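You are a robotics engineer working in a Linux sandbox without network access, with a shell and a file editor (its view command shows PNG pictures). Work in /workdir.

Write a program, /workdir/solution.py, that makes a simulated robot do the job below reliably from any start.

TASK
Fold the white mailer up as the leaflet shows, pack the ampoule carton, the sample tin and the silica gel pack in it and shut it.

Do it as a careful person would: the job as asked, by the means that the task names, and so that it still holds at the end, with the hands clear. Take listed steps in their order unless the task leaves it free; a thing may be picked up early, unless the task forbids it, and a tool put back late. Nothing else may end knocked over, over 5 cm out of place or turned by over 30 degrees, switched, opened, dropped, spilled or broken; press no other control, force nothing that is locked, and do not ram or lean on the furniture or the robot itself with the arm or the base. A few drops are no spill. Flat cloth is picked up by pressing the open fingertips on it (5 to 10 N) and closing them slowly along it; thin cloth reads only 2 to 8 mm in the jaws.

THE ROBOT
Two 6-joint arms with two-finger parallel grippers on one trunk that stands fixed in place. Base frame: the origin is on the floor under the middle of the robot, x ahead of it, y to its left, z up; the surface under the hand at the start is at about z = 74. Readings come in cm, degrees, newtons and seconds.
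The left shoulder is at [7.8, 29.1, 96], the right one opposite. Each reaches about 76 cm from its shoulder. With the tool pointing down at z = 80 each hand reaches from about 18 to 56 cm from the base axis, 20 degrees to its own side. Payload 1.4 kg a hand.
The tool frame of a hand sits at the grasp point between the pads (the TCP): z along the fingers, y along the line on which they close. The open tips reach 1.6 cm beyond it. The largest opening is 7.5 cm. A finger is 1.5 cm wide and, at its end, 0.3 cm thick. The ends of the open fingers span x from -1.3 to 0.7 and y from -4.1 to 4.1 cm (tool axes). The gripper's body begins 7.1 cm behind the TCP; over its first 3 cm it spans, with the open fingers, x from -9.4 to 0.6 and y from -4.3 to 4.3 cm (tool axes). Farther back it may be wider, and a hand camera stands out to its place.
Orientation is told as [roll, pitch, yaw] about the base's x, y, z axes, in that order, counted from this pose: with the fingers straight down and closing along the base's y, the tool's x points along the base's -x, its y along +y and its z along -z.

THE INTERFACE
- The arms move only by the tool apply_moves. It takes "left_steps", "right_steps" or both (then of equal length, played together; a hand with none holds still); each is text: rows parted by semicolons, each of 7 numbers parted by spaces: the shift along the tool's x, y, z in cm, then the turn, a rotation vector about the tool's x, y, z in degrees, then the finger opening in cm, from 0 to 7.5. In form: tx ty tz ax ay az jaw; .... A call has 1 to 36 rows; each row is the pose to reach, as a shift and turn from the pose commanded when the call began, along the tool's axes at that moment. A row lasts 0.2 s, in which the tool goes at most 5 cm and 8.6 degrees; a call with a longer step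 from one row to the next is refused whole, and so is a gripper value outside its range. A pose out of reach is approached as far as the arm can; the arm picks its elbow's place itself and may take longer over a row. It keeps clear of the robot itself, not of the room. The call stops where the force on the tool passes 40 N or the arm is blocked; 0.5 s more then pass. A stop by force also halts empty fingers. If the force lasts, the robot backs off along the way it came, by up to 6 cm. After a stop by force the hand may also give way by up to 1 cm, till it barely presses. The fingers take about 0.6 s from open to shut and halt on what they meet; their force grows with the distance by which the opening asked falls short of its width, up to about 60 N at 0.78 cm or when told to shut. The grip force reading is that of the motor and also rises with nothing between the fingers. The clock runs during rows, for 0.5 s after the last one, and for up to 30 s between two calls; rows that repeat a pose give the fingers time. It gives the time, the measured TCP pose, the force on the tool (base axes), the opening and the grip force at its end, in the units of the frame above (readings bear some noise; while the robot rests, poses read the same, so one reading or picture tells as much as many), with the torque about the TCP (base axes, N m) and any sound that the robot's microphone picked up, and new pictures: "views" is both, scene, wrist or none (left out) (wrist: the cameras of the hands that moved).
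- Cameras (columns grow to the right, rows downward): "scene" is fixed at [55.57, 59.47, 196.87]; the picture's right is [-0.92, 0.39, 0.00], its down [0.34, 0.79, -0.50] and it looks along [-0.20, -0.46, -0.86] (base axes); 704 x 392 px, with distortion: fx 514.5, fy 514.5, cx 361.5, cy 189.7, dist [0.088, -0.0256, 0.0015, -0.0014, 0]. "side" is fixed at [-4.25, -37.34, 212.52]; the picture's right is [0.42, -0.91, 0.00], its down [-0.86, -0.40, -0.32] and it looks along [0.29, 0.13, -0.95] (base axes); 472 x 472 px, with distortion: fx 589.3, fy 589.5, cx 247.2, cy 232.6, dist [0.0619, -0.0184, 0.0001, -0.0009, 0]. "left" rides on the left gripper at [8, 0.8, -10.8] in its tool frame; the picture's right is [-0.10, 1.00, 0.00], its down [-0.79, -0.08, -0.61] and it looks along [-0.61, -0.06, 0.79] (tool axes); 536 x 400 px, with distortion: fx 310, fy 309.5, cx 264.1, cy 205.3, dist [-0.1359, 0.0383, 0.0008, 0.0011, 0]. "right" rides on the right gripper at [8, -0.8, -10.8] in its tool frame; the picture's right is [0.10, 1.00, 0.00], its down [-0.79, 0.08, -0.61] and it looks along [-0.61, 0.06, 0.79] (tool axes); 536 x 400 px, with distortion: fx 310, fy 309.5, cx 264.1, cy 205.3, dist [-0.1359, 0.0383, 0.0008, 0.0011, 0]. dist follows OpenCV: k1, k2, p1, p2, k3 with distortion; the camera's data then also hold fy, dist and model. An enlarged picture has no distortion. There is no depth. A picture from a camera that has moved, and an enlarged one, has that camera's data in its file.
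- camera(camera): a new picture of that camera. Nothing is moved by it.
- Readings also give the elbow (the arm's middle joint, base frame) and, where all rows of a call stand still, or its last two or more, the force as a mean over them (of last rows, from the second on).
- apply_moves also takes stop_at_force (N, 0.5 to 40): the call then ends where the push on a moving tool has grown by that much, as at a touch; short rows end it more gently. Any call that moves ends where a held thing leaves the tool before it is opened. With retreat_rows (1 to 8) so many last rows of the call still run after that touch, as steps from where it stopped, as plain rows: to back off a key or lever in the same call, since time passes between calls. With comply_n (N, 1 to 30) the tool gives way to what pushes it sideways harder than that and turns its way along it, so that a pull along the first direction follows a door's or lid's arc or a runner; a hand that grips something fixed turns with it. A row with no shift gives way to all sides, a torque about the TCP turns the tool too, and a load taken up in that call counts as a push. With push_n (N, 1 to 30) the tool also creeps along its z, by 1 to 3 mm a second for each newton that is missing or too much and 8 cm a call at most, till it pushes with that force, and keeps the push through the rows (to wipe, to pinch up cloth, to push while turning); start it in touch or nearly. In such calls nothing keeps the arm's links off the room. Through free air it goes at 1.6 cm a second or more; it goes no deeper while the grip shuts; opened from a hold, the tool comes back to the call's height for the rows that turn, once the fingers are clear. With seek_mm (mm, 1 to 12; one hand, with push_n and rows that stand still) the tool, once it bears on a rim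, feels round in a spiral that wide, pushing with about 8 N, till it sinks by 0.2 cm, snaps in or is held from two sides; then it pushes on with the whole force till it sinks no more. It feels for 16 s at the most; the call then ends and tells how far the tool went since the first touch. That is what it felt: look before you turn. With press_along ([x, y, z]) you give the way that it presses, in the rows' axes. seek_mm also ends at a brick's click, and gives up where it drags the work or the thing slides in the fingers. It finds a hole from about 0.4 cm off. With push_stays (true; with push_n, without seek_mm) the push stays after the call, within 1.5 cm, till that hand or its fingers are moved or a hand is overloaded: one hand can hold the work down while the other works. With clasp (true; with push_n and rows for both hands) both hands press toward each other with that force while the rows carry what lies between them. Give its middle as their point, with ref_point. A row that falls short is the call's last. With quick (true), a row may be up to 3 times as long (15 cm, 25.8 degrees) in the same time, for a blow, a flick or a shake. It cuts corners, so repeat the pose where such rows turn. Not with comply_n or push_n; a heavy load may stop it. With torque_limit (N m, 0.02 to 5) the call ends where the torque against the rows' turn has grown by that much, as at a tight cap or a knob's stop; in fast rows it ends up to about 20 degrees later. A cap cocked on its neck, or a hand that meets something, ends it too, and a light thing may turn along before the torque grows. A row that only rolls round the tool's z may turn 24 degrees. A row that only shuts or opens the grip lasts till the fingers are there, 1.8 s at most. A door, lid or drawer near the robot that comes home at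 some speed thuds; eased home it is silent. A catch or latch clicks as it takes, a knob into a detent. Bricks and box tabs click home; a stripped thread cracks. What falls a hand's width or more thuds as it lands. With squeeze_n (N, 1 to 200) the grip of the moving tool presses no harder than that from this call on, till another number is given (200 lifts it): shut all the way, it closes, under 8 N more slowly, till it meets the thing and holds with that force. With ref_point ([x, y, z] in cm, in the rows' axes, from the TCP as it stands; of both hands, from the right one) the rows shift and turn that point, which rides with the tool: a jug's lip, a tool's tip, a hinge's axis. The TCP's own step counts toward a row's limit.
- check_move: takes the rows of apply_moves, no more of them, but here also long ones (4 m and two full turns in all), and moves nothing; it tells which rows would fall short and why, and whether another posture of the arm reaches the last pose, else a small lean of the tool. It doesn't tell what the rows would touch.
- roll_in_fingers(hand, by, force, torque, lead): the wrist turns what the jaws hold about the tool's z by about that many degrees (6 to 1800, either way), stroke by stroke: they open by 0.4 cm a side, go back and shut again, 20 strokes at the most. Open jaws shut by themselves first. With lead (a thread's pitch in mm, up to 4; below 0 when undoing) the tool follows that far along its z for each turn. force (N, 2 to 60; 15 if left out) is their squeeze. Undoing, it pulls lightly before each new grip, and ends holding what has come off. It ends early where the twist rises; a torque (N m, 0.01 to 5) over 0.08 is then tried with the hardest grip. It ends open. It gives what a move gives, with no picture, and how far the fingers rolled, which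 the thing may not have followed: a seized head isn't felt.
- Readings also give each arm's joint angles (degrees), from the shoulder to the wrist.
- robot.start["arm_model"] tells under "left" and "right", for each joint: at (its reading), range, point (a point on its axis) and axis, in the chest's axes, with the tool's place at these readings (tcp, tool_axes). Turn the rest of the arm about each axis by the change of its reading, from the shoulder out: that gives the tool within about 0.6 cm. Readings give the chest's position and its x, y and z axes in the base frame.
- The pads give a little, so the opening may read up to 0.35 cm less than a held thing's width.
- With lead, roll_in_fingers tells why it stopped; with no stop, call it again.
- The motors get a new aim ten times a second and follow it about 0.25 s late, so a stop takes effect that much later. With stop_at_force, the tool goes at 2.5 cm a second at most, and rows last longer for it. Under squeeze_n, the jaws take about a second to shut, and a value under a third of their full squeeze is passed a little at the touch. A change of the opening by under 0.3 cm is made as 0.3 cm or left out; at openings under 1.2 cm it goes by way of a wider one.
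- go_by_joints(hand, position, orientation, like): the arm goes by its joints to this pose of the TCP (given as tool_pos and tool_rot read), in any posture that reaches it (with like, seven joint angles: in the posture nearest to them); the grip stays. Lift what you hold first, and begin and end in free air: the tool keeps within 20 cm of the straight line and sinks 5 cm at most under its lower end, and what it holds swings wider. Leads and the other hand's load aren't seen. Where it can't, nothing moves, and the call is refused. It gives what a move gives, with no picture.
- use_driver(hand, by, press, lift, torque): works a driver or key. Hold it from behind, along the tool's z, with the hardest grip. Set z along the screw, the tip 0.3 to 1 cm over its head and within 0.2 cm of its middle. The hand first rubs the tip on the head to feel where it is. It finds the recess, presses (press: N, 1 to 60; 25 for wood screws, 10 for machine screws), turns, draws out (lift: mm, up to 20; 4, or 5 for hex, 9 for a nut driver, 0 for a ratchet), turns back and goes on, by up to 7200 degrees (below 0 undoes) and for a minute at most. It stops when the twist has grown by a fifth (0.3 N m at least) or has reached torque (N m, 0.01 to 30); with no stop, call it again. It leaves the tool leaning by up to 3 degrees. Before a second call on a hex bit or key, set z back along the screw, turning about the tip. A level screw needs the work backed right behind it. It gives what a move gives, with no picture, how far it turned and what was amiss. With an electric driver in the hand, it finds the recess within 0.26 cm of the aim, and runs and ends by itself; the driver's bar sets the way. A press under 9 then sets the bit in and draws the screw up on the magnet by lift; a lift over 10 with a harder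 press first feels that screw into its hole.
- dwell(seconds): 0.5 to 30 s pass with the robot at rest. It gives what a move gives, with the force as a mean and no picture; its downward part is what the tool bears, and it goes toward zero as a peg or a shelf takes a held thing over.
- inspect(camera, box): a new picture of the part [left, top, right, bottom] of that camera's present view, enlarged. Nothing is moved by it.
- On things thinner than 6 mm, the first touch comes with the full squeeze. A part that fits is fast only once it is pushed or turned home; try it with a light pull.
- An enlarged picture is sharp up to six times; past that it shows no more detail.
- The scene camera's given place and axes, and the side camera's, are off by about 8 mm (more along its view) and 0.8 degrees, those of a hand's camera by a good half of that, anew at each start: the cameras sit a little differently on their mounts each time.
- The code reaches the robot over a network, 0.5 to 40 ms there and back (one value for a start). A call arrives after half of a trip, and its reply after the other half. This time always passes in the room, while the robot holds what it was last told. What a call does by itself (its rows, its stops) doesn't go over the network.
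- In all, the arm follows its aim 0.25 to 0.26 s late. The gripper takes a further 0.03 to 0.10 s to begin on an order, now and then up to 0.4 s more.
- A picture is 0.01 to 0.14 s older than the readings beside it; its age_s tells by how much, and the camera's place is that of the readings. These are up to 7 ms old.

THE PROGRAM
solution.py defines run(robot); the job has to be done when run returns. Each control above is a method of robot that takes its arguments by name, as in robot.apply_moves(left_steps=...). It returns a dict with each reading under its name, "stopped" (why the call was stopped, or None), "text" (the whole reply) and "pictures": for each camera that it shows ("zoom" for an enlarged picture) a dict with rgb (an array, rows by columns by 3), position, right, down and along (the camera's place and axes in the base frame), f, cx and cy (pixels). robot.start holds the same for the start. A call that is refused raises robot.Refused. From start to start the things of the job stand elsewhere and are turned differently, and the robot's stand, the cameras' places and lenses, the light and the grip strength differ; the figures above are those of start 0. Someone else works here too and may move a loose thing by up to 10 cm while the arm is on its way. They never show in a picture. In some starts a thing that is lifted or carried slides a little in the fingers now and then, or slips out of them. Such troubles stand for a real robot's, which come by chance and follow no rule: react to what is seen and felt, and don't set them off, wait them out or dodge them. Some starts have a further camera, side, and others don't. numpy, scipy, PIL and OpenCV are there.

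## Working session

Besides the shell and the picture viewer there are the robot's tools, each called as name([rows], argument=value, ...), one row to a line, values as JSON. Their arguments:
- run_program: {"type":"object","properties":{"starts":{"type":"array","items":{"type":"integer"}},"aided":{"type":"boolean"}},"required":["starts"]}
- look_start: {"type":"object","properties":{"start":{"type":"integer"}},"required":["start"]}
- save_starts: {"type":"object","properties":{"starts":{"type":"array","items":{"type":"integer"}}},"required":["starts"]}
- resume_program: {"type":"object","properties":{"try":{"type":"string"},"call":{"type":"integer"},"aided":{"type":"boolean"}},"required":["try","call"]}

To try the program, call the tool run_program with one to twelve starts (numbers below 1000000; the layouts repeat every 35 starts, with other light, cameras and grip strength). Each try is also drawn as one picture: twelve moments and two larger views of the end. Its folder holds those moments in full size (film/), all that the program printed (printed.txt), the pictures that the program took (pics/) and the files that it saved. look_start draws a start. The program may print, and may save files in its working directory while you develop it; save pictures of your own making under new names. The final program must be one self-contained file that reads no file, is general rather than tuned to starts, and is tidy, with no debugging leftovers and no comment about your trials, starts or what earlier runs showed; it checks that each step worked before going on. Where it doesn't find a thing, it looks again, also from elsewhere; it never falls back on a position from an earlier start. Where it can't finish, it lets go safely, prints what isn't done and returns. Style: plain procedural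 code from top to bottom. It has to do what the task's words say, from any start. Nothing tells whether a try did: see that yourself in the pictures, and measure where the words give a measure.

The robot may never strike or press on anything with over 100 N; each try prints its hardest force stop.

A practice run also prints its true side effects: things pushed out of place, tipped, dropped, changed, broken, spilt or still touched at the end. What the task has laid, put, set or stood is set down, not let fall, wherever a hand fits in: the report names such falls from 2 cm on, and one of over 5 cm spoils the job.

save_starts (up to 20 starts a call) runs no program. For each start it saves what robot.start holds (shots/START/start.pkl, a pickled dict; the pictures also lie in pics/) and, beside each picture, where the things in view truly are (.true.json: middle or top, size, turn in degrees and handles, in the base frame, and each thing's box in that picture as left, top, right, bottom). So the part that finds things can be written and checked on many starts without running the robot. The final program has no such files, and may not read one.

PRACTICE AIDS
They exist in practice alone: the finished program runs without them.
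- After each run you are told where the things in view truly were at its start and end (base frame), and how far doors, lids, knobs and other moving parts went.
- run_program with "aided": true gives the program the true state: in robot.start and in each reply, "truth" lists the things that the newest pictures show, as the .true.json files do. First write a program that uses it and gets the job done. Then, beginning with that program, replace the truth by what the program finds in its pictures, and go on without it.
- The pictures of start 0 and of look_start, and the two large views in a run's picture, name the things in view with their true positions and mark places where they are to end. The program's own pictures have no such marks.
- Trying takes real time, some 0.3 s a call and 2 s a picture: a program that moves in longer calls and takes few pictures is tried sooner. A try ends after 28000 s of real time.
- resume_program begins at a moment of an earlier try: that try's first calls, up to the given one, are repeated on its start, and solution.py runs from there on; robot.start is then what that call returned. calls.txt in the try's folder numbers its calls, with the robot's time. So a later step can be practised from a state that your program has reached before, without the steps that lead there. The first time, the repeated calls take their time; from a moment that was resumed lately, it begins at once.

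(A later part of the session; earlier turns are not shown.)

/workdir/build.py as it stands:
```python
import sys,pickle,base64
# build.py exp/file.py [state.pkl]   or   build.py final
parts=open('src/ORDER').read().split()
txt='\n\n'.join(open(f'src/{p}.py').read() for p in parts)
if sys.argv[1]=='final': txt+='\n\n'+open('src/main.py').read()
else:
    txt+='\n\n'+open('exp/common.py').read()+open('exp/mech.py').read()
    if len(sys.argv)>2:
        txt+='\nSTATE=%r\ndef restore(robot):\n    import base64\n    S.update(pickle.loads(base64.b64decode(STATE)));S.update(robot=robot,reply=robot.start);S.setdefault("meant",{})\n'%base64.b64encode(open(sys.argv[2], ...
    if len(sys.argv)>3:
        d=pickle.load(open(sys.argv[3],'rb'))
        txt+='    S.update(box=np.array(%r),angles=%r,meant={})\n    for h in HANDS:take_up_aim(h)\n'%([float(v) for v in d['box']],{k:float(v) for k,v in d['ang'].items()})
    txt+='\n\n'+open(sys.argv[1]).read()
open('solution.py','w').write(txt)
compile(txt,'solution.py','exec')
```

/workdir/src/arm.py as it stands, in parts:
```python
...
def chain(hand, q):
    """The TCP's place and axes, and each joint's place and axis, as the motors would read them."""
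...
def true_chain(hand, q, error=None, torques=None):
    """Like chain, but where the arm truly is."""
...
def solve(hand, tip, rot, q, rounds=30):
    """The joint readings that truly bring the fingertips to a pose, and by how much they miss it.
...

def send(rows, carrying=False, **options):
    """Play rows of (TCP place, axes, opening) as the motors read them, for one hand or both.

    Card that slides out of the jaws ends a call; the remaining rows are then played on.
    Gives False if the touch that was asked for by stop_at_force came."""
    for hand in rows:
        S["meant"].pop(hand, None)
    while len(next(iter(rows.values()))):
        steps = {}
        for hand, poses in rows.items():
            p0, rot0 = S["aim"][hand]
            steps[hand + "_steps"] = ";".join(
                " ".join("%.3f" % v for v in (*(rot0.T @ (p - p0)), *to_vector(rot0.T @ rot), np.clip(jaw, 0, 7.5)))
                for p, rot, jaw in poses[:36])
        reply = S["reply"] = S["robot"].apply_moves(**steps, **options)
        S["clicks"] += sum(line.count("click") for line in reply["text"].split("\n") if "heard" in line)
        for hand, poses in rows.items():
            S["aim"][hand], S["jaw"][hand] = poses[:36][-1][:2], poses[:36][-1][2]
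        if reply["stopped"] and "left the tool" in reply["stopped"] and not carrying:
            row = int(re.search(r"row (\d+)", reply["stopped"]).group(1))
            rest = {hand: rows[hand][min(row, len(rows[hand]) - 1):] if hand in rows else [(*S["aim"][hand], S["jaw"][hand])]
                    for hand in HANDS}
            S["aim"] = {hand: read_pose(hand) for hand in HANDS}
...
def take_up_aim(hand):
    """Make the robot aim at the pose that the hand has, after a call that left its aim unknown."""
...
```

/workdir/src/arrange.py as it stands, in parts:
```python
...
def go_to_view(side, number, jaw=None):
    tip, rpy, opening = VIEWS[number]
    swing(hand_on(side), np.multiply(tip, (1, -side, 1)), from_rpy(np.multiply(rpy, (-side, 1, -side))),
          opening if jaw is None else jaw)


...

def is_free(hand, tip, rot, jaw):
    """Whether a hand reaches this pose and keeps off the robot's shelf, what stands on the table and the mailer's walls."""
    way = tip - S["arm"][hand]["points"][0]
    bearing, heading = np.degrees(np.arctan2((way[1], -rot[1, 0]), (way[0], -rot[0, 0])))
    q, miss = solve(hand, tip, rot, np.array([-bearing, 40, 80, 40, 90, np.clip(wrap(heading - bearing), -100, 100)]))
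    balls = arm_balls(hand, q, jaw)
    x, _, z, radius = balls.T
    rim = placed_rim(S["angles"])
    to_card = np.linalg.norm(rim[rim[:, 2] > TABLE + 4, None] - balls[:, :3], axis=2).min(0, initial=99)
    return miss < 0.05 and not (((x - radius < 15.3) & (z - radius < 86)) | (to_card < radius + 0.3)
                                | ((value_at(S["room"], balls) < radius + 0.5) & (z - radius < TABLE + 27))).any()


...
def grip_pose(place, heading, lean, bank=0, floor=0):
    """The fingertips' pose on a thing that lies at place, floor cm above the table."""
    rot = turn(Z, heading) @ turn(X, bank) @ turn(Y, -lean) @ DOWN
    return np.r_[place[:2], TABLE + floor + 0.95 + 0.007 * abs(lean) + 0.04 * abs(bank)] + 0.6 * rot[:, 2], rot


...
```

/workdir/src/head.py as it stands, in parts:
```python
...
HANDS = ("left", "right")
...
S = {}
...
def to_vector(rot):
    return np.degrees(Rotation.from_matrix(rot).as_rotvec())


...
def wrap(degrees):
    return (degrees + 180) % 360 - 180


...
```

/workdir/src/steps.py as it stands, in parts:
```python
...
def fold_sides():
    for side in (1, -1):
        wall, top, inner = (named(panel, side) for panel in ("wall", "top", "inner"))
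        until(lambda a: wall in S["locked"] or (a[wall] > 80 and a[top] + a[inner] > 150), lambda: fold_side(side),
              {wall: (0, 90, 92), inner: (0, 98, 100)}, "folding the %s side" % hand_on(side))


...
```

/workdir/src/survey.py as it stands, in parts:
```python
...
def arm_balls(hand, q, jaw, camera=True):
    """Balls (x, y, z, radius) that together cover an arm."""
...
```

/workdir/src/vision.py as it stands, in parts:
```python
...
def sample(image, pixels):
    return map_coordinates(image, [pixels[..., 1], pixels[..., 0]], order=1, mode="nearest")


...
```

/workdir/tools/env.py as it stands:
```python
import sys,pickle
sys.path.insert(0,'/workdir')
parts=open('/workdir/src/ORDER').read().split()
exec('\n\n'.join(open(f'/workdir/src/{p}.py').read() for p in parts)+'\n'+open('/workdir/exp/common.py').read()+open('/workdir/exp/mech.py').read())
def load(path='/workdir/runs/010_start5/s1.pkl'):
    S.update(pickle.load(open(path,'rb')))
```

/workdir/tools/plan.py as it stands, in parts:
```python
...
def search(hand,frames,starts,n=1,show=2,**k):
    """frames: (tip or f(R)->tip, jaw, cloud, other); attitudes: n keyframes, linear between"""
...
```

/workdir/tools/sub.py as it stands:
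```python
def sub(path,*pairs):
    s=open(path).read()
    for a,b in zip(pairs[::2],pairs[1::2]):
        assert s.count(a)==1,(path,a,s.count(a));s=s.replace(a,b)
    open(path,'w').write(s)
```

```bash
cd /workdir; cat src/calib.py src/vision.py; ls runs/114_start120/pics | head -20
```

```text
# ---------------------------------------------------------------- the flat blank as a calibration target
def on_blank(x, y):
    return any(cv2.pointPolygonTest(np.array(panel[3], np.float32), (float(x), float(y)), False) >= 0
               for panel in PANELS.values())


def make_outline():
    """Points on the flat blank's rim and slots, with the direction that leads off the card."""
    points, outward = [], []
    for panel in PANELS.values():
        corners = np.array(panel[3])
        for a, b in zip(corners, np.roll(corners, -1, 0)):
            count = max(1, int(np.linalg.norm(b - a) / 0.5))
            normal = unit([b[1] - a[1], a[0] - b[0]])
            for p in a + np.outer((np.arange(count) + 0.5) / count, b - a):
                by_tab = abs(p[0]) > 22.8 and 1.9 < abs(p[1]) < 4.4
                for n in (normal, -normal):
                    if not (by_tab or on_blank(*(p + 0.1 * n)) or on_blank(*(p + 0.8 * n))):
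                        points.append([*p, CARD])
                        outward.append([*n, 0])
    for sx in (1, -1):
        for sy in (1, -1):
            for y in (2.3, 2.8, 3.4, 4.0):
                points += [[8.75 * sx + 0.24 * e, sy * y, CARD] for e in (1, -1)]
                outward += [[-e, 0, 0] for e in (1, -1)]
            points += [[8.75 * sx, sy * y, CARD] for y in (1.9, 4.4)]
            outward += [[0, sy * e, 0] for e in (1, -1)]
    return np.array(points), np.array(outward, float)


OUTLINE, OUTWARD = make_outline()


def box_frame(place=None):
    """Origin and axes of the mailer that lies at place = (x, y, heading)."""
    x, y, heading = S["box"] if place is None else place
    return np.array([x, y, TABLE]), turn(Z, heading)


def sight_blank(shot, place):
    """Fit the camera's pose to the outline of the flat blank, which seems to lie at place.

    Adds the pose in the blank's frame to the shot."""
    image = cv2.GaussianBlur(shot["rgb"].astype(np.float32), (0, 0), 0.7)
    origin, axes = box_frame(place)
    start = (axes.T @ (shot["pose"][0] - origin), axes.T @ shot["pose"][1])
    bright = np.percentile(image[..., 0], 80)
    change = np.zeros(6)
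    for radius in (20, 12, 8, 5, 3, 3, 3):
        pose = nudged(start, change)
        pixels, inside = project(shot, OUTLINE, pose)
        along = unit(project(shot, OUTLINE + 0.01 * cross(OUTWARD, Z), pose)[0] - pixels + 1e-9)
        normal = project(shot, OUTLINE + 0.01 * OUTWARD, pose)[0] - pixels + 1e-9
        normal = unit(normal - along * (normal * along).sum(1, keepdims=True) + 1e-12)
        offsets = np.arange(-radius - 2, radius + 2.1, 0.5)
        lines = pixels[:, None] + offsets[None, :, None] * normal[:, None]
        blue, red = sample(image[..., 2], lines), sample(image[..., 0], lines)
        drop = (blue[:, 2:-6] - blue[:, 6:-2]) * (red[:, 8:] > 0.45 * bright) * (blue[:, :-8] > 0.68 * red[:, :-8])
        offsets = offsets[4:-4]
        best = np.clip((drop * (1 - 0.5 * (offsets / radius) ** 2)).argmax(1), 1, len(offsets) - 2)
        a, b, c = (drop[np.arange(len(best)), best + k] for k in (-1, 0, 1))
        found = offsets[best] + 0.5 * np.clip(0.5 * (a - c) / np.minimum(a - 2 * b + c, -1e-6), -1, 1)
        use = inside & (b > 0.08 * bright)
        if use.sum() < 40:
            return False
        jac = np.column_stack([((project(shot, OUTLINE, nudged(start, change + 1e-3 * e))[0] - pixels) * normal).sum(1)
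                               for e in np.eye(6)])[use] / 1e-3
        prior = np.diag(1 / np.array([1, 1, 1, 3.5, 3.5, 3.5]) ** 2) * (radius / 6) ** 2 * (9 if radius > 10 else 1)
        step = np.zeros(6)
        for _ in range(6):
            weight = 1 / (1 + ((found[use] - jac @ step) / (radius / 6)) ** 2)
            step = np.linalg.solve(jac.T @ (jac * weight[:, None]) + prior, jac.T @ (weight * found[use]) - prior @ change)
        change = change + step
    good = np.abs(found[use] - jac @ step) < 1
    if good.sum() < 50 or good.mean() < 0.7:
        return False
    spread = np.linalg.inv(jac[good].T @ jac[good] / 1.5 ** 2 + 1e-6 * np.eye(6))
    spread += np.diag(np.array([0.05, 0.05, 0.04, 0.1, 0.1, 0.1]) ** 2)
    shot.update(sighted=nudged(start, change), weight=np.linalg.cholesky(np.linalg.inv(spread)).T, lay=len(S["lays"]) - 1)
    return True


def calibrate():
    """Find the arms' and cameras' errors and the places where the blank lay from all sightings of it."""
    shots = S["sightings"]
    names = [*HANDS, "scene"]
    mean = np.r_[ERROR_MEAN, ERROR_MEAN, np.zeros(6)]
    spread = np.r_[ERROR_SPREAD, ERROR_SPREAD, 0.8, 0.8, 1.0, 0.7, 0.7, 0.7]
    parts = dict(zip(names, (slice(0, 24), slice(24, 48), slice(48, 54))))

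    def shot_misfit(shot, values):
        error = values[parts[shot["name"]]]
        origin, axes = box_frame(values[54 + 3 * shot["lay"]:57 + 3 * shot["lay"]])
        p, rot = camera_pose(shot, error)
        off = np.r_[axes.T @ (p - origin) - shot["sighted"][0], to_vector(axes.T @ rot @ shot["sighted"][1].T)]
        misfit = shot["weight"] @ off
        if shot.get("tips") is not None:
            mount = (shot["mount"][0] + error[18:21], from_vector(error[21:24]) @ shot["mount"][1])
            corners = np.array([[0.52, side * (shot["jaw"] / 2 + 0.17), 1.6] for side in (-1, 1)])
            misfit = np.r_[misfit, (project(shot, corners, mount)[0] - shot["tips"]).ravel() / 1.5]
        return misfit

    values = np.r_[S["error"]["left"], S["error"]["right"], S["error"].get("scene", np.zeros(6)), np.ravel(S["lays"])]
    prior = np.diag(np.r_[1 / spread ** 2, np.full(len(values) - 54, 1e-4)])
    centre = np.r_[mean, values[54:]]
    for count in range(6):
        normal, gradient = prior.copy(), prior @ (values - centre)
        for shot in shots:
            misfit = shot_misfit(shot, values)
            used = [*range(54)[parts[shot["name"]]], *range(54 + 3 * shot["lay"], 57 + 3 * shot["lay"])]
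            jac = np.zeros((len(misfit), len(values)))
            for i in used:
                jac[:, i] = (shot_misfit(shot, values + 1e-4 * (np.arange(len(values)) == i)) - misfit) / 1e-4
            shot["misfit"] = np.sqrt(np.mean(misfit[:6] ** 2))
            size = np.r_[np.full(6, shot["misfit"]), np.abs(misfit[6:])]
            weighted = jac.T / (1 + (count > 1) * (size / 2.5) ** 2)
            normal += weighted @ jac
            gradient += weighted @ misfit
        values = values - np.linalg.solve(normal, gradient)
    S["error"] = {name: values[parts[name]] for name in names}
    S["lays"] = list(values[54:].reshape(-1, 3))
    S["box"] = S["lays"][-1].copy()
# ---------------------------------------------------------------- pictures
def camera_axes(picture):
    return np.column_stack([picture["right"], picture["down"], picture["along"]])


def shot_of(name, picture):
    """A picture together with what is needed to work out later where its camera truly was."""
    shot = dict(name=name, rgb=picture["rgb"], f=np.array([picture["f"], picture.get("fy", picture["f"])]),
                middle=np.array([picture["cx"], picture["cy"]]), dist=np.array(picture.get("dist", np.zeros(5))),
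                given=(np.array(picture["position"]), Rotation.from_matrix(camera_axes(picture)).as_matrix()),
                arms={hand: (read_joints(hand), S["reply"][hand + "_width"]) for hand in HANDS})
    if name in HANDS:
        shot["q"], shot["jaw"] = shot["arms"][name]
        p, rot, points, axes = chain(name, shot["q"])
        load = force(name) * (np.linalg.norm(force(name)) > 7)
        shot.update(load=np.linalg.norm(load), torques=weight_torques(name, shot["q"]) + cross(axes, (p - points) / 100) @ load)
        shot["mount"] = (rot.T @ (shot["given"][0] - p), rot.T @ shot["given"][1])
    return prepare(shot)


def camera_pose(shot, error=None):
    name = shot["name"]
    if name in HANDS:
        error = S["error"][name] if error is None else error
        p, rot = true_chain(name, shot["q"], error, shot["torques"])[:2]
        return p + rot @ (shot["mount"][0] + error[18:21]), rot @ from_vector(error[21:24]) @ shot["mount"][1]
    error = S["error"].get(name, np.zeros(6)) if error is None else error
    return shot["given"][0] + error[:3], from_vector(error[3:]) @ shot["given"][1]


def look(name, box=None):
    if box is None:
        return shot_of(name, S["robot"].camera(camera=name)["pictures"][name])
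    return shot_of(name, S["robot"].inspect(camera=name, box=[int(v) for v in box])["pictures"]["zoom"])


def project(shot, points, pose=None):
    """Pixels of points, and whether they are in the picture."""
    p, rot = shot["pose"] if pose is None else pose
    local = (points - p) @ rot
    xy = local[..., :2] / np.maximum(local[..., 2:], 1e-3)
    x, y = xy[..., 0], xy[..., 1]
    r = np.minimum(x * x + y * y, 3.0)
    k1, k2, p1, p2, k3 = shot["dist"]
    gain = 1 + r * (k1 + r * (k2 + r * k3))
    pixels = np.stack([x * gain + 2 * p1 * x * y + p2 * (r + 2 * x * x),
                       y * gain + 2 * p2 * x * y + p1 * (r + 2 * y * y)], -1) * shot["f"] + shot["middle"]
    height, width = shot["rgb"].shape[:2]
    inside = ((r < 2.0) & (local[..., 2] > 1) & (pixels[..., 0] > 2) & (pixels[..., 0] < width - 3)
              & (pixels[..., 1] > 2) & (pixels[..., 1] < height - 3))
    return pixels, inside


def nudged(pose, change):
    return pose[0] + change[:3], from_vector(change[3:6]) @ pose[1]


def sample(image, pixels):
    return map_coordinates(image, [pixels[..., 1], pixels[..., 0]], order=1, mode="nearest")


def fingertips_in(shot):
    """Pixels of the two open fingertips in a hand's own picture, or None where they don't stand out."""
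    grey = cv2.GaussianBlur(shot["rgb"].max(2).astype(np.float32), (0, 0), 0.7)
    found = []
    for side in (-1, 1):
        corner = np.array([0.52, side * (shot["jaw"] / 2 + 0.17), 1.6])
        u, v = project(shot, corner, shot["mount"])[0].astype(int)
        patch = cv2.resize(grey[v - 35:v + 50, u - 40:u + 40], None, fx=4, fy=4, interpolation=cv2.INTER_LINEAR)
        dark, light = np.percentile(patch, 4), np.percentile(patch, 55)
        _, labels, stats, _ = cv2.connectedComponentsWithStats((patch < (dark + light) / 2).astype(np.uint8))
        low = np.bincount(labels[-1], minlength=2)[1:]
        if light < 1.8 * dark + 15 or low.max() == 0:
            return None
        rows, columns = np.nonzero(labels == 1 + low.argmax())
        top = rows.min()
        if top < 4 or (rows == top + 24).sum() > 70:
            return None
        found.append([u - 40 + (columns[rows <= top + 10].mean() - 1.5) / 4, v - 35 + (top - 1.0) / 4])
    return np.array(found)
000_left.json
000_left.png
000_right.json
000_right.png
000_scene.json
000_scene.png
000_side.json
000_side.png
003_scene.json
003_scene.png
005_left.json
005_left.png
007_left.json
007_left.png
010_left.json
010_left.png
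012_left.json
012_left.png
016_right.json
016_right.png
```

```bash
cd /workdir; cat tools/starts.py | head -40; python3 -c "
import cv2;a=cv2.imread('runs/114_start120/pics/003_scene.png');cv2.imwrite('tmp/a.png',cv2.resize(a,None,fx=1.5,fy=1.5))"
```

```text
exec(open('/workdir/tools/fitview.py').read().split("if sys.argv")[0]);import json
class Fake:
    def __init__(s,st):s.start=st
def load_start(n):
    st=pickle.load(open(f'/workdir/shots/{n}/start.pkl','rb'));S.clear();set_up(Fake(st));T={}
    for c in st['pictures']:
        for t in json.load(open(f'/workdir/shots/{n}/pics/000_{c}.true.json'))['things']:T[t['name'].replace('white mailer ','')]=t
    return {c:shot_of(c,p) for c,p in st['pictures'].items()},T
```

View /workdir/tmp/a.png

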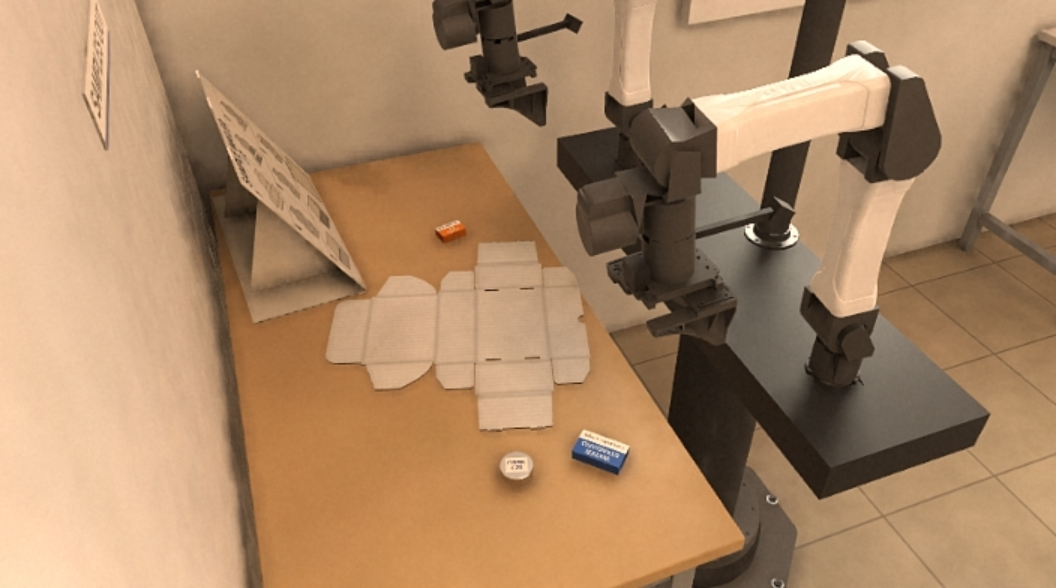

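```bash
cd /workdir; for r in 114_start121 114_start122 114_start112; do echo $r; grep -n -E "pick_up|carry|put_down|back_off" runs/$r/trace.txt | sed -E 's/ d .*(TROUBLE.*)/ \1/; s/ d .*//' | cut -c1-150 | head -$([ $r = 114_start122 ] && echo 26 || echo 9) | tail -9; grep -E "find_thing|seek" runs/$r/detail.txt | sed -n '4,9p' | cut -c1-120; done; grep -h "slipped\|held thing left" runs/*/printed.txt | sort | uniq -c
```

```text
114_start121
243:575 swing:347/pick_up:1291 L(-36.4,-2.8,7.3|0,1,2|7.5,0) R(32.3,-9.5,26.0|-1,-1,-1|7.5,0)
244:576 pick_up:1300/pack_thing:1837 L(-37.3,-1.9,2.9|1,-2,1|7.5,0) R(32.3,-9.5,26.0|1,-1,-1|7.5,0)
245:578 pick_up:1301/pack_thing:1837 L(-37.5,-1.6,1.8|1,2,6|7.5,0) R(32.3,-9.5,26.0|-0,1,0|7.5,0)
246:580 pick_up:1302/pack_thing:1837 L(-38.6,-2.7,1.2|1,-3,34|3.7,2) R(32.3,-9.5,26.0|-0,-1,1|7.5,0)
247:584 carry:1318/pack_thing:1844 L(-18.9,0.6,4.2|-0,-2,1|0.0,28) R(32.3,-9.5,26.0|0,1,-0|7.5,0)
248:586 shift:634/back_off:721 L(-18.9,0.6,4.1|0,1,-0|0.0,27) R(37.2,-9.3,26.0|0,-2,-1|7.5,0)
249:587 set_jaw:639/back_off:720 L(-19.0,0.6,4.1|1,1,-1|1.5,0) R(37.2,-9.3,26.0|-1,0,-0|7.5,0)
250:591 shift:634/back_off:721 L(-24.1,-2.0,13.9|0,1,-0|1.5,0) R(37.2,-9.3,26.0|0,-1,-0|7.5,0)
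263:620 swing:347/pick_up:1291 L(-40.8,-3.3,7.1|-0,-0,2|7.5,0) R(32.3,-9.6,26.0|-0,1,0|7.5,0)
   find_thing t575 carton True [37.9 41.6 40.5] err [ 0.3  0.2 -2.1] tilt 0
   find_thing t614 carton True [37.2 46.  42. ] err [0.2 0.1 0.4] tilt 0
   seek t614 ('carton',)
   find_thing t620 carton True [37.4 46.1 43.5] err [0.4 0.2 1.9] tilt 0
   find_thing t658 tin True [28.1 33.9  0. ] err [0.2 0.2 0. ] tilt 0
   find_thing t696 gel pack True [ 26.  -42.4  51. ] err [-0.2 -0.3 -0.6] tilt 0
114_start122
263:634 carry:1318/pack_thing:1849 L(1.1,0.2,2.3|-0,-1,2|4.1,21) R(33.3,-9.3,26.1|0,0,0|7.5,0)
264:635 carry:1318/set_down:1325 L(1.2,0.4,1.3|-1,-1,5|4.1,22) R(33.3,-9.3,26.1|0,1,0|7.5,0)
271:653 swing:347/pick_up:1291 L(-36.9,-7.4,7.6|0,-0,0|7.5,0) R(33.1,-9.6,26.0|0,1,-1|7.5,0)
272:655 pick_up:1300/pack_thing:1837 L(-37.5,-6.3,3.3|1,-1,1|7.5,0) R(33.1,-9.6,26.0|0,-1,-1|7.5,0)
273:656 pick_up:1301/pack_thing:1837 L(-37.9,-5.6,0.8|0,-1,-0|7.5,0) R(33.1,-9.6,26.0|1,-0,-0|7.5,0)
274:659 pick_up:1302/pack_thing:1837 L(-38.0,-5.5,0.8|-1,-1,0|4.5,21) R(33.1,-9.6,26.0|-0,-1,-1|7.5,0)
275:662 carry:1318/pack_thing:1844 L(-31.8,-3.3,4.3|1,-0,-1|2.1,0) R(33.1,-9.6,26.0|0,-0,-0|7.5,0) TROUBLE stopped in row 8 (left hand): the held thin
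276:664 shift:634/back_off:721 L(-31.7,-3.3,4.3|0,0,0|0.0,44) R(38.1,-9.4,26.0|-0,0,1|7.5,0)
277:665 set_jaw:639/back_off:720 L(-31.7,-3.3,4.3|-1,-0,-0|1.5,0) R(38.1,-9.5,26.0|-1,-0,0|7.5,0)
   find_thing t34 gel pack True [ 30.6 -20.6 105. ] err [-0.1 -0.1 -0.5] tilt 0
   find_thing t49 gel pack True [ 37.  -35.1  88.5] err [-0.1 -0.3 -1. ] tilt 0
   find_thing t577 carton True [22.8 37.1 57. ] err [0.3 0.3 0.4] tilt 0
   find_thing t609 carton True [23.  45.9 58.5] err [0.4 0.2 1.9] tilt 0
   seek t609 ('carton',)
   find_thing t615 carton True [23.  46.1 57. ] err [0.4 0.4 0.4] tilt 0
114_start112
1:34 swing:347/pick_up:1291 L(-23.8,18.8,7.3|1,-3,-0|7.5,0) R(37.9,6.6,26.0|1,1,0|7.4,0)
2:35 pick_up:1300/move_aside:1346 L(-22.9,19.2,3.0|0,-1,0|7.5,0) R(37.9,6.6,26.0|-0,-0,0|7.4,0)
3:36 pick_up:1301/move_aside:1346 L(-22.4,19.7,0.5|-0,-3,1|7.5,0) R(37.9,6.6,26.0|-0,-0,-1|7.4,0)
4:39 pick_up:1302/move_aside:1346 L(-22.4,19.6,0.5|1,0,0|4.1,21) R(37.9,6.6,26.0|1,-0,1|7.4,0)
5:43 carry:1318/move_aside:1351 L(-25.7,4.1,3.9|-1,1,-1|1.4,0) R(37.9,6.6,26.0|-0,0,-0|7.4,0) TROUBLE stopped in row 15 (left hand): the held thing le
   find_thing t34 carton True [ 55.4  27.5 106.5] err [-0.1  0.2 -0.7] tilt 0
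      1    >> stopped in row 2 (right hand): the held thing left the tool; the commanded pose is now the measured one
      3    >> stopped in row 3 (right hand): the held thing left the tool; the commanded pose is now the measured one
      1    >> stopped in row 4 (right hand): the held thing left the tool; the commanded pose is now the measured one
      2 !! stopped in row 2 (right hand): the held thing left the tool; the commanded pose is now the measured one []
      4 !! stopped in row 3 (right hand): the held thing left the tool; the commanded pose is now the measured one []
      1 !! stopped in row 4 (right hand): the held thing left the tool; the commanded pose is now the measured one []
      1 !! stopped in row 5 (left hand): the held thing left the tool; the commanded pose is now the measured one []
      1 !! stopped in row 5 (right hand): the held thing left the tool; the commanded pose is now the measured one []
      1 !! stopped in row 6 (left hand): the held thing left the tool; the commanded pose is now the measured one []
      1 !! stopped in row 7 (left hand): the held thing left the tool; the commanded pose is now the measured one []
      1 [('lay_out', 1465), ('make_room', 1447), ('<genexpr>', 1447), ('move_aside', 1351), ('carry', 1318), ('move', 2230), ('move', 321), ('send', 2243), ('send', 2203), ('send', 272)] stopped in row 15 (left hand): the held thing left the tool; the commanded pose is now the measured one
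      1 packing the carton: the carton slipped out of the fingers
      1 packing the tin: stopped in row 15 (left hand): the held thing left the tool; the commanded pose is now the measured one
      1 packing the tin: stopped in row 8 (left hand): the held thing left the tool; the commanded pose is now the measured one
      1 roll_side !! stopped in row 2 (left hand): the held thing left the tool; the commanded pose is now the measured one []
      1 roll_side !! stopped in row 2 (right hand): the held thing left the tool; the commanded pose is now the measured one []
      1 shut_lid !! stopped in row 3 (left hand): the held thing left the tool; the commanded pose is now the measured one []
      2 shut_lid !! stopped in row 7 (left hand): the held thing left the tool; the commanded pose is now the measured one []
```

```bash
cd /workdir; cat > tmp/ed.py <<'E'
exec(open('tools/sub.py').read())
sub('src/calib.py','''        blue, red = sample(image[..., 2], lines), sample(image[..., 0], lines)
        drop = (blue[:, 2:-6] - blue[:, 6:-2]) * (red[:, 8:] > 0.45 * bright) * (blue[:, :-8] > 0.68 * red[:, :-8])
''','''        blue, red, white = (sample(plane, lines) for plane in (image[..., 2], image[..., 0], shot["white"]))
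        drop = (blue[:, 2:-6] - blue[:, 6:-2]) * (red[:, 8:] > 0.45 * bright) * (white[:, :-8] > 0.45)
''')
sub('src/arm.py','''def send(rows, carrying=False, **options):''','''def as_steps(hand, poses):
    """Poses (TCP place, axes, opening) in the form that the robot takes."""
    p0, rot0 = S["aim"][hand]
    return {hand + "_steps": ";".join(
        " ".join("%.3f" % v for v in (*(rot0.T @ (p - p0)), *to_vector(rot0.T @ rot), np.clip(jaw, 0, 7.5)))
        for p, rot, jaw in poses)}


def send(rows, carrying=False, **options):''','''            p0, rot0 = S["aim"][hand]
            steps[hand + "_steps"] = ";".join(
                " ".join("%.3f" % v for v in (*(rot0.T @ (p - p0)), *to_vector(rot0.T @ rot), np.clip(jaw, 0, 7.5)))
                for p, rot, jaw in poses[:36])
''','''            steps.update(as_steps(hand, poses[:36]))
''')
sub('src/arrange.py','''def is_free(hand, tip, rot, jaw):
    """Whether a hand reaches this pose and keeps off the robot's shelf, what stands on the table and the mailer's walls."""
    way = tip - S["arm"][hand]["points"][0]
    bearing, heading = np.degrees(np.arctan2((way[1], -rot[1, 0]), (way[0], -rot[0, 0])))
    q, miss = solve(hand, tip, rot, np.array([-bearing, 40, 80, 40, 90, np.clip(wrap(heading - bearing), -100, 100)]))
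''','''def posture(hand, tip, rot):
    """Like solve, but from the arm's usual posture."""
    way = tip - S["arm"][hand]["points"][0]
    bearing, heading = np.degrees(np.arctan2((way[1], -rot[1, 0]), (way[0], -rot[0, 0])))
    return solve(hand, tip, rot, np.array([-bearing, 40, 80, 40, 90, np.clip(wrap(heading - bearing), -100, 100)]))


def is_free(hand, tip, rot, jaw):
    """Whether a hand reaches this pose and keeps off the robot's shelf, what stands on the table and the mailer's walls."""
    q, miss = posture(hand, tip, rot)
''')
E
python3 tmp/ed.py; tail -3 runs/114_start123/calls.txt; cat > exp/r3.py <<'E'
def run(robot):
    restore(robot);S['jaw']={h:7.5 for h in HANDS}
    for h in HANDS:take_up_aim(h)
    go_to_view(-1,0);rng=np.random.default_rng(0);out=[];texts={}
    for i in range(260):
        place=np.array([rng.uniform(19,28),rng.uniform(15,48)]);att_=(rng.uniform(-110,130),rng.uniform(-15,30),rng.choice([0,0,9,-9]))
        tip,rot=grip_pose(place,*att_);q,miss=posture('left',tip,rot)
        if miss>0.05:continue
        x,_,z,r=arm_balls('left',q,7.5).T;m=np.maximum(x-r-15.3,z-r-86).min()
        if not -3<m<4:continue
        t=robot.check_move(**as_steps('left',[(*chain('left',q)[:2],7.5)]))['text']
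        out.append((place,att_,q,m,t));texts[re.sub(r'[-\d.]+','#',t)]=t
    pickle.dump(out,open('chk.pkl','wb'))
    for t in list(texts.values())[:5]:print(t[:330])
E
python3 build.py exp/r3.py runs/114_start123/fold_sides.pkl
```

```text
536 784.9 s apply_moves
537 785.0 s camera
538 786.6 s apply_moves
```

resume_program(try="runs/114_start123", call=538, aided=true)

```text
start 123: the program ran to its end; ended at 796 s after 188 calls; force stops 0; side effects: none; picture: runs/115_start123/film.png
truly, at the start (base frame, cm): white mailer middle [44.6, 10.8, 74.1], turned -44.0 degrees; ampoule carton middle [34.4, 35.0, 74.8], turned 19.0 degrees; white mailer inside top [44.9, 11.0, 74.3], turned -44.0 degrees; sample tin middle [24.2, 39.6, 74.8], turned -129.0 degrees; silica gel pack middle [38.6, -30.9, 74.8], turned 120.0 degrees; white mailer front wall middle [38.3, 4.2, 74.1], turned to 0.0 degrees (shut 90.0, open 0.0); white mailer left front ear middle [30.0, 12.4, 74.1], turned to -0.0 degrees (shut 90.0, open 0.0); white mailer left inner wall middle [30.5, 24.5, 74.1], turned to 0.0 degrees (shut 90.0, open 0.0); white mailer right front ear middle [46.7, -3.8, 74.1], turned to -0.0 degrees (shut 90.0, open 0.0); white mailer left wall top middle [33.0, 22.0, 74.1], turned to 0.0 degrees (shut 90.0, open 0.0); white mailer left outer wall middle [35.6, 19.5, 74.1], turned to -0.0 degrees (shut 90.0, open 0.0); white mailer left back ear middle [42.6, 25.3, 74.1], turned to 0.0 degrees (shut 90.0, open 0.0); white mailer right outer wall middle [53.7, 2.0, 74.1], turned to -0.0 degrees (shut 90.0, open 0.0); white mailer left lid wing middle [49.7, 31.2, 74.1], turned to 0.0 degrees (shut 90.0, open 0.0); white mailer right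 wall top middle [56.3, -0.5, 74.1], turned to 0.0 degrees (shut 90.0, open 0.0); white mailer back wall middle [51.0, 17.3, 74.1], turned to -0.0 degrees (shut 90.0, open 0.0)
truly, at the end (base frame, cm): white mailer middle [39.1, 4.4, 74.1], turned -93.0 degrees; ampoule carton middle [39.3, 3.6, 75.1], turned -4.0 degrees; white mailer inside top [39.5, 4.4, 74.3], turned -93.0 degrees; sample tin middle [24.2, 39.6, 74.8], turned -129.0 degrees; silica gel pack middle [38.6, -30.9, 74.8], turned 120.0 degrees; white mailer left wall top middle [39.6, 13.4, 80.7], turned to 81.0 degrees (shut 90.0, open 0.0); white mailer left front ear middle [36.2, 13.6, 77.3], turned to 89.5 degrees (shut 90.0, open 0.0); white mailer left lid wing middle [48.4, 14.4, 85.9], turned to 23.0 degrees (shut 90.0, open 0.0); white mailer left outer wall middle [39.6, 13.8, 77.4], turned to 89.6 degrees (shut 90.0, open 0.0); white mailer left inner wall middle [39.5, 13.0, 77.6], turned to 98.3 degrees (shut 90.0, open 0.0); white mailer left back ear middle [42.9, 13.2, 77.3], turned to 89.5 degrees (shut 90.0, open 0.0); white mailer right wall top middle [38.6, -4.6, 80.7], turned to 80.6 degrees (shut 90.0, open 0.0); white mailer right lid wing middle [48.0, -6.7, 85.3], turned to 1.1 degrees (shut 90.0, open 0.0); white mailer front wall middle [33.1, 4.7, 77.4], turned to 89.0 degrees (shut 90.0, open 0.0); white mailer right front ear middle [35.3, -4.4, 77.3], turned to 89.5 degrees (shut 90.0, open 0.0); white mailer right outer wall middle [38.6, -4.9, 77.4], turned to 89.6 degrees (shut 90.0, open 0.0)
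truly, parts that move: white mailer front wall turns from 90 (shut) to 0 (open) degrees: 0 at the start, 0 to 160.9 on the way, 89 at the end; white mailer left front ear turns from 90 (shut) to 0 (open) degrees: -0 at the start, -76.6 to 151.1 on the way, 89.5 at the end; white mailer left inner wall turns from 90 (shut) to 0 (open) degrees: 0 at the start, 0 to 108.2 on the way, 98.3 at the end; white mailer right front ear turns from 90 (shut) to 0 (open) degrees: -0 at the start, -76.6 to 156 on the way, 89.5 at the end; white mailer left wall top turns from 90 (shut) to 0 (open) degrees: 0 at the start, 0 to 97.3 on the way, 81 at the end; white mailer left outer wall turns from 90 (shut) to 0 (open) degrees: -0 at the start, -0.4 to 90.4 on the way, 89.6 at the end; white mailer left back ear turns from 90 (shut) to 0 (open) degrees: 0 at the start, -78.2 to 151.9 on the way, 89.5 at the end; white mailer right outer wall turns from 90 (shut) to 0 (open) degrees: -0 at the start, -0 to 91.9 on the way, 89.6 at the end
left hand would fall short: row 1 (row 1: the arm would meet the robot's body; short by 1.6 cm and 6.0 degrees; no clear posture reaches the last pose from here; it does with the tool turned by [2.0, 14.0, -6.0] degrees about the base axes)
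every row is in reach
left hand would fall short: row 1 (row 1: the arm would meet the robot's body; short by 5.9 cm and 28.0 degrees; no clear posture reaches the last pose from here)
```

```bash
cd /workdir; cat > tmp/k.py <<'E'
exec(open('/workdir/tools/env.py').read())
st=pickle.load(open('runs/114_start123/fold_sides.pkl','rb'));S.update(st)
out=pickle.load(open('runs/115_start123/chk.pkl','rb'))
bad=np.array(['short' in o[4] for o in out]);m=np.array([o[3] for o in out])
for a in np.arange(-3,4,.5):
    k=(m>=a)&(m<a+.5);print(a,k.sum(),bad[k].sum(),end=' | ')
print()
for o in sorted(out,key=lambda o:-o[3]):
    if 'short' in o[4] and o[3]>0:
        b=arm_balls('left',o[2],7.5);x,_,z,r=b.T;i=np.maximum(x-r-15.3,z-r-86).argmin();p,rot=true_chain('left',o[2])[:2]
        print(o[0].round(0),np.round(o[1]),round(o[3],1),((b[i,:3]-p)@rot).round(0),b[i].round(1),re.search('short by [^;]*',o[4]).group())
E
python3 tmp/k.py | head -24
```

```text
-3.0 9 8 | -2.5 11 11 | -2.0 14 14 | -1.5 14 14 | -1.0 13 11 | -0.5 13 6 | 0.0 12 6 | 0.5 17 4 | 1.0 15 1 | 1.5 11 0 | 2.0 7 0 | 2.5 8 0 | 3.0 8 0 | 3.5 33 0 | 
[20. 39.] [-43.  -6.  -9.] 1.1 [  8.  -0. -12.] [16.8 45.1 89.3  2.2] short by 1.9 cm and 3.0 degrees
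[25. 24.] [-100.  -14.    0.] 1.0 [-3. -5. -5.] [19.6 20.9 80.3  3.3] short by 0.6 cm and 2.0 degrees
[20. 30.] [-15.  -5.   9.] 0.9 [  8.   0. -12.] [12.6 29.7 89.1  2.2] short by 10.0 cm and 7.0 degrees
[24. 35.] [94. -8.  0.] 0.6 [-3.  5. -5.] [19.2 37.6 80.6  3.3] short by 0.4 cm and 1.0 degrees
[19. 39.] [ 37. -14.  -9.] 0.6 [-3.  5. -5.] [19.2 45.7 79.9  3.3] short by 3.9 cm and 5.0 degrees
[20. 41.] [-51. -12.   0.] 0.4 [-3. -5. -5.] [19.  35.7 80.4  3.3] short by 4.1 cm and 7.0 degrees
[24. 20.] [-97.  22.   9.] 0.4 [-3. -5. -5.] [19.  20.5 81.2  3.3] short by 1.6 cm and 6.0 degrees
[22. 41.] [-56.   1.   9.] 0.1 [  8.   0. -12.] [15.5 47.1 88.3  2.2] short by 5.0 cm and 10.0 degrees
[20. 43.] [-48.  -4.   0.] 0.1 [-3. -5. -5.] [18.7 37.8 80.8  3.3] short by 5.3 cm and 9.0 degrees
[21. 27.] [-57.  -2.   0.] 0.1 [-3. -5. -5.] [18.7 22.  80.9  3.3] short by 4.5 cm and 10.0 degrees
[24. 29.] [-100.   -6.    0.] 0.0 [-3. -5. -5.] [18.6 26.8 80.7  3.3] short by 1.7 cm and 7.0 degrees
```

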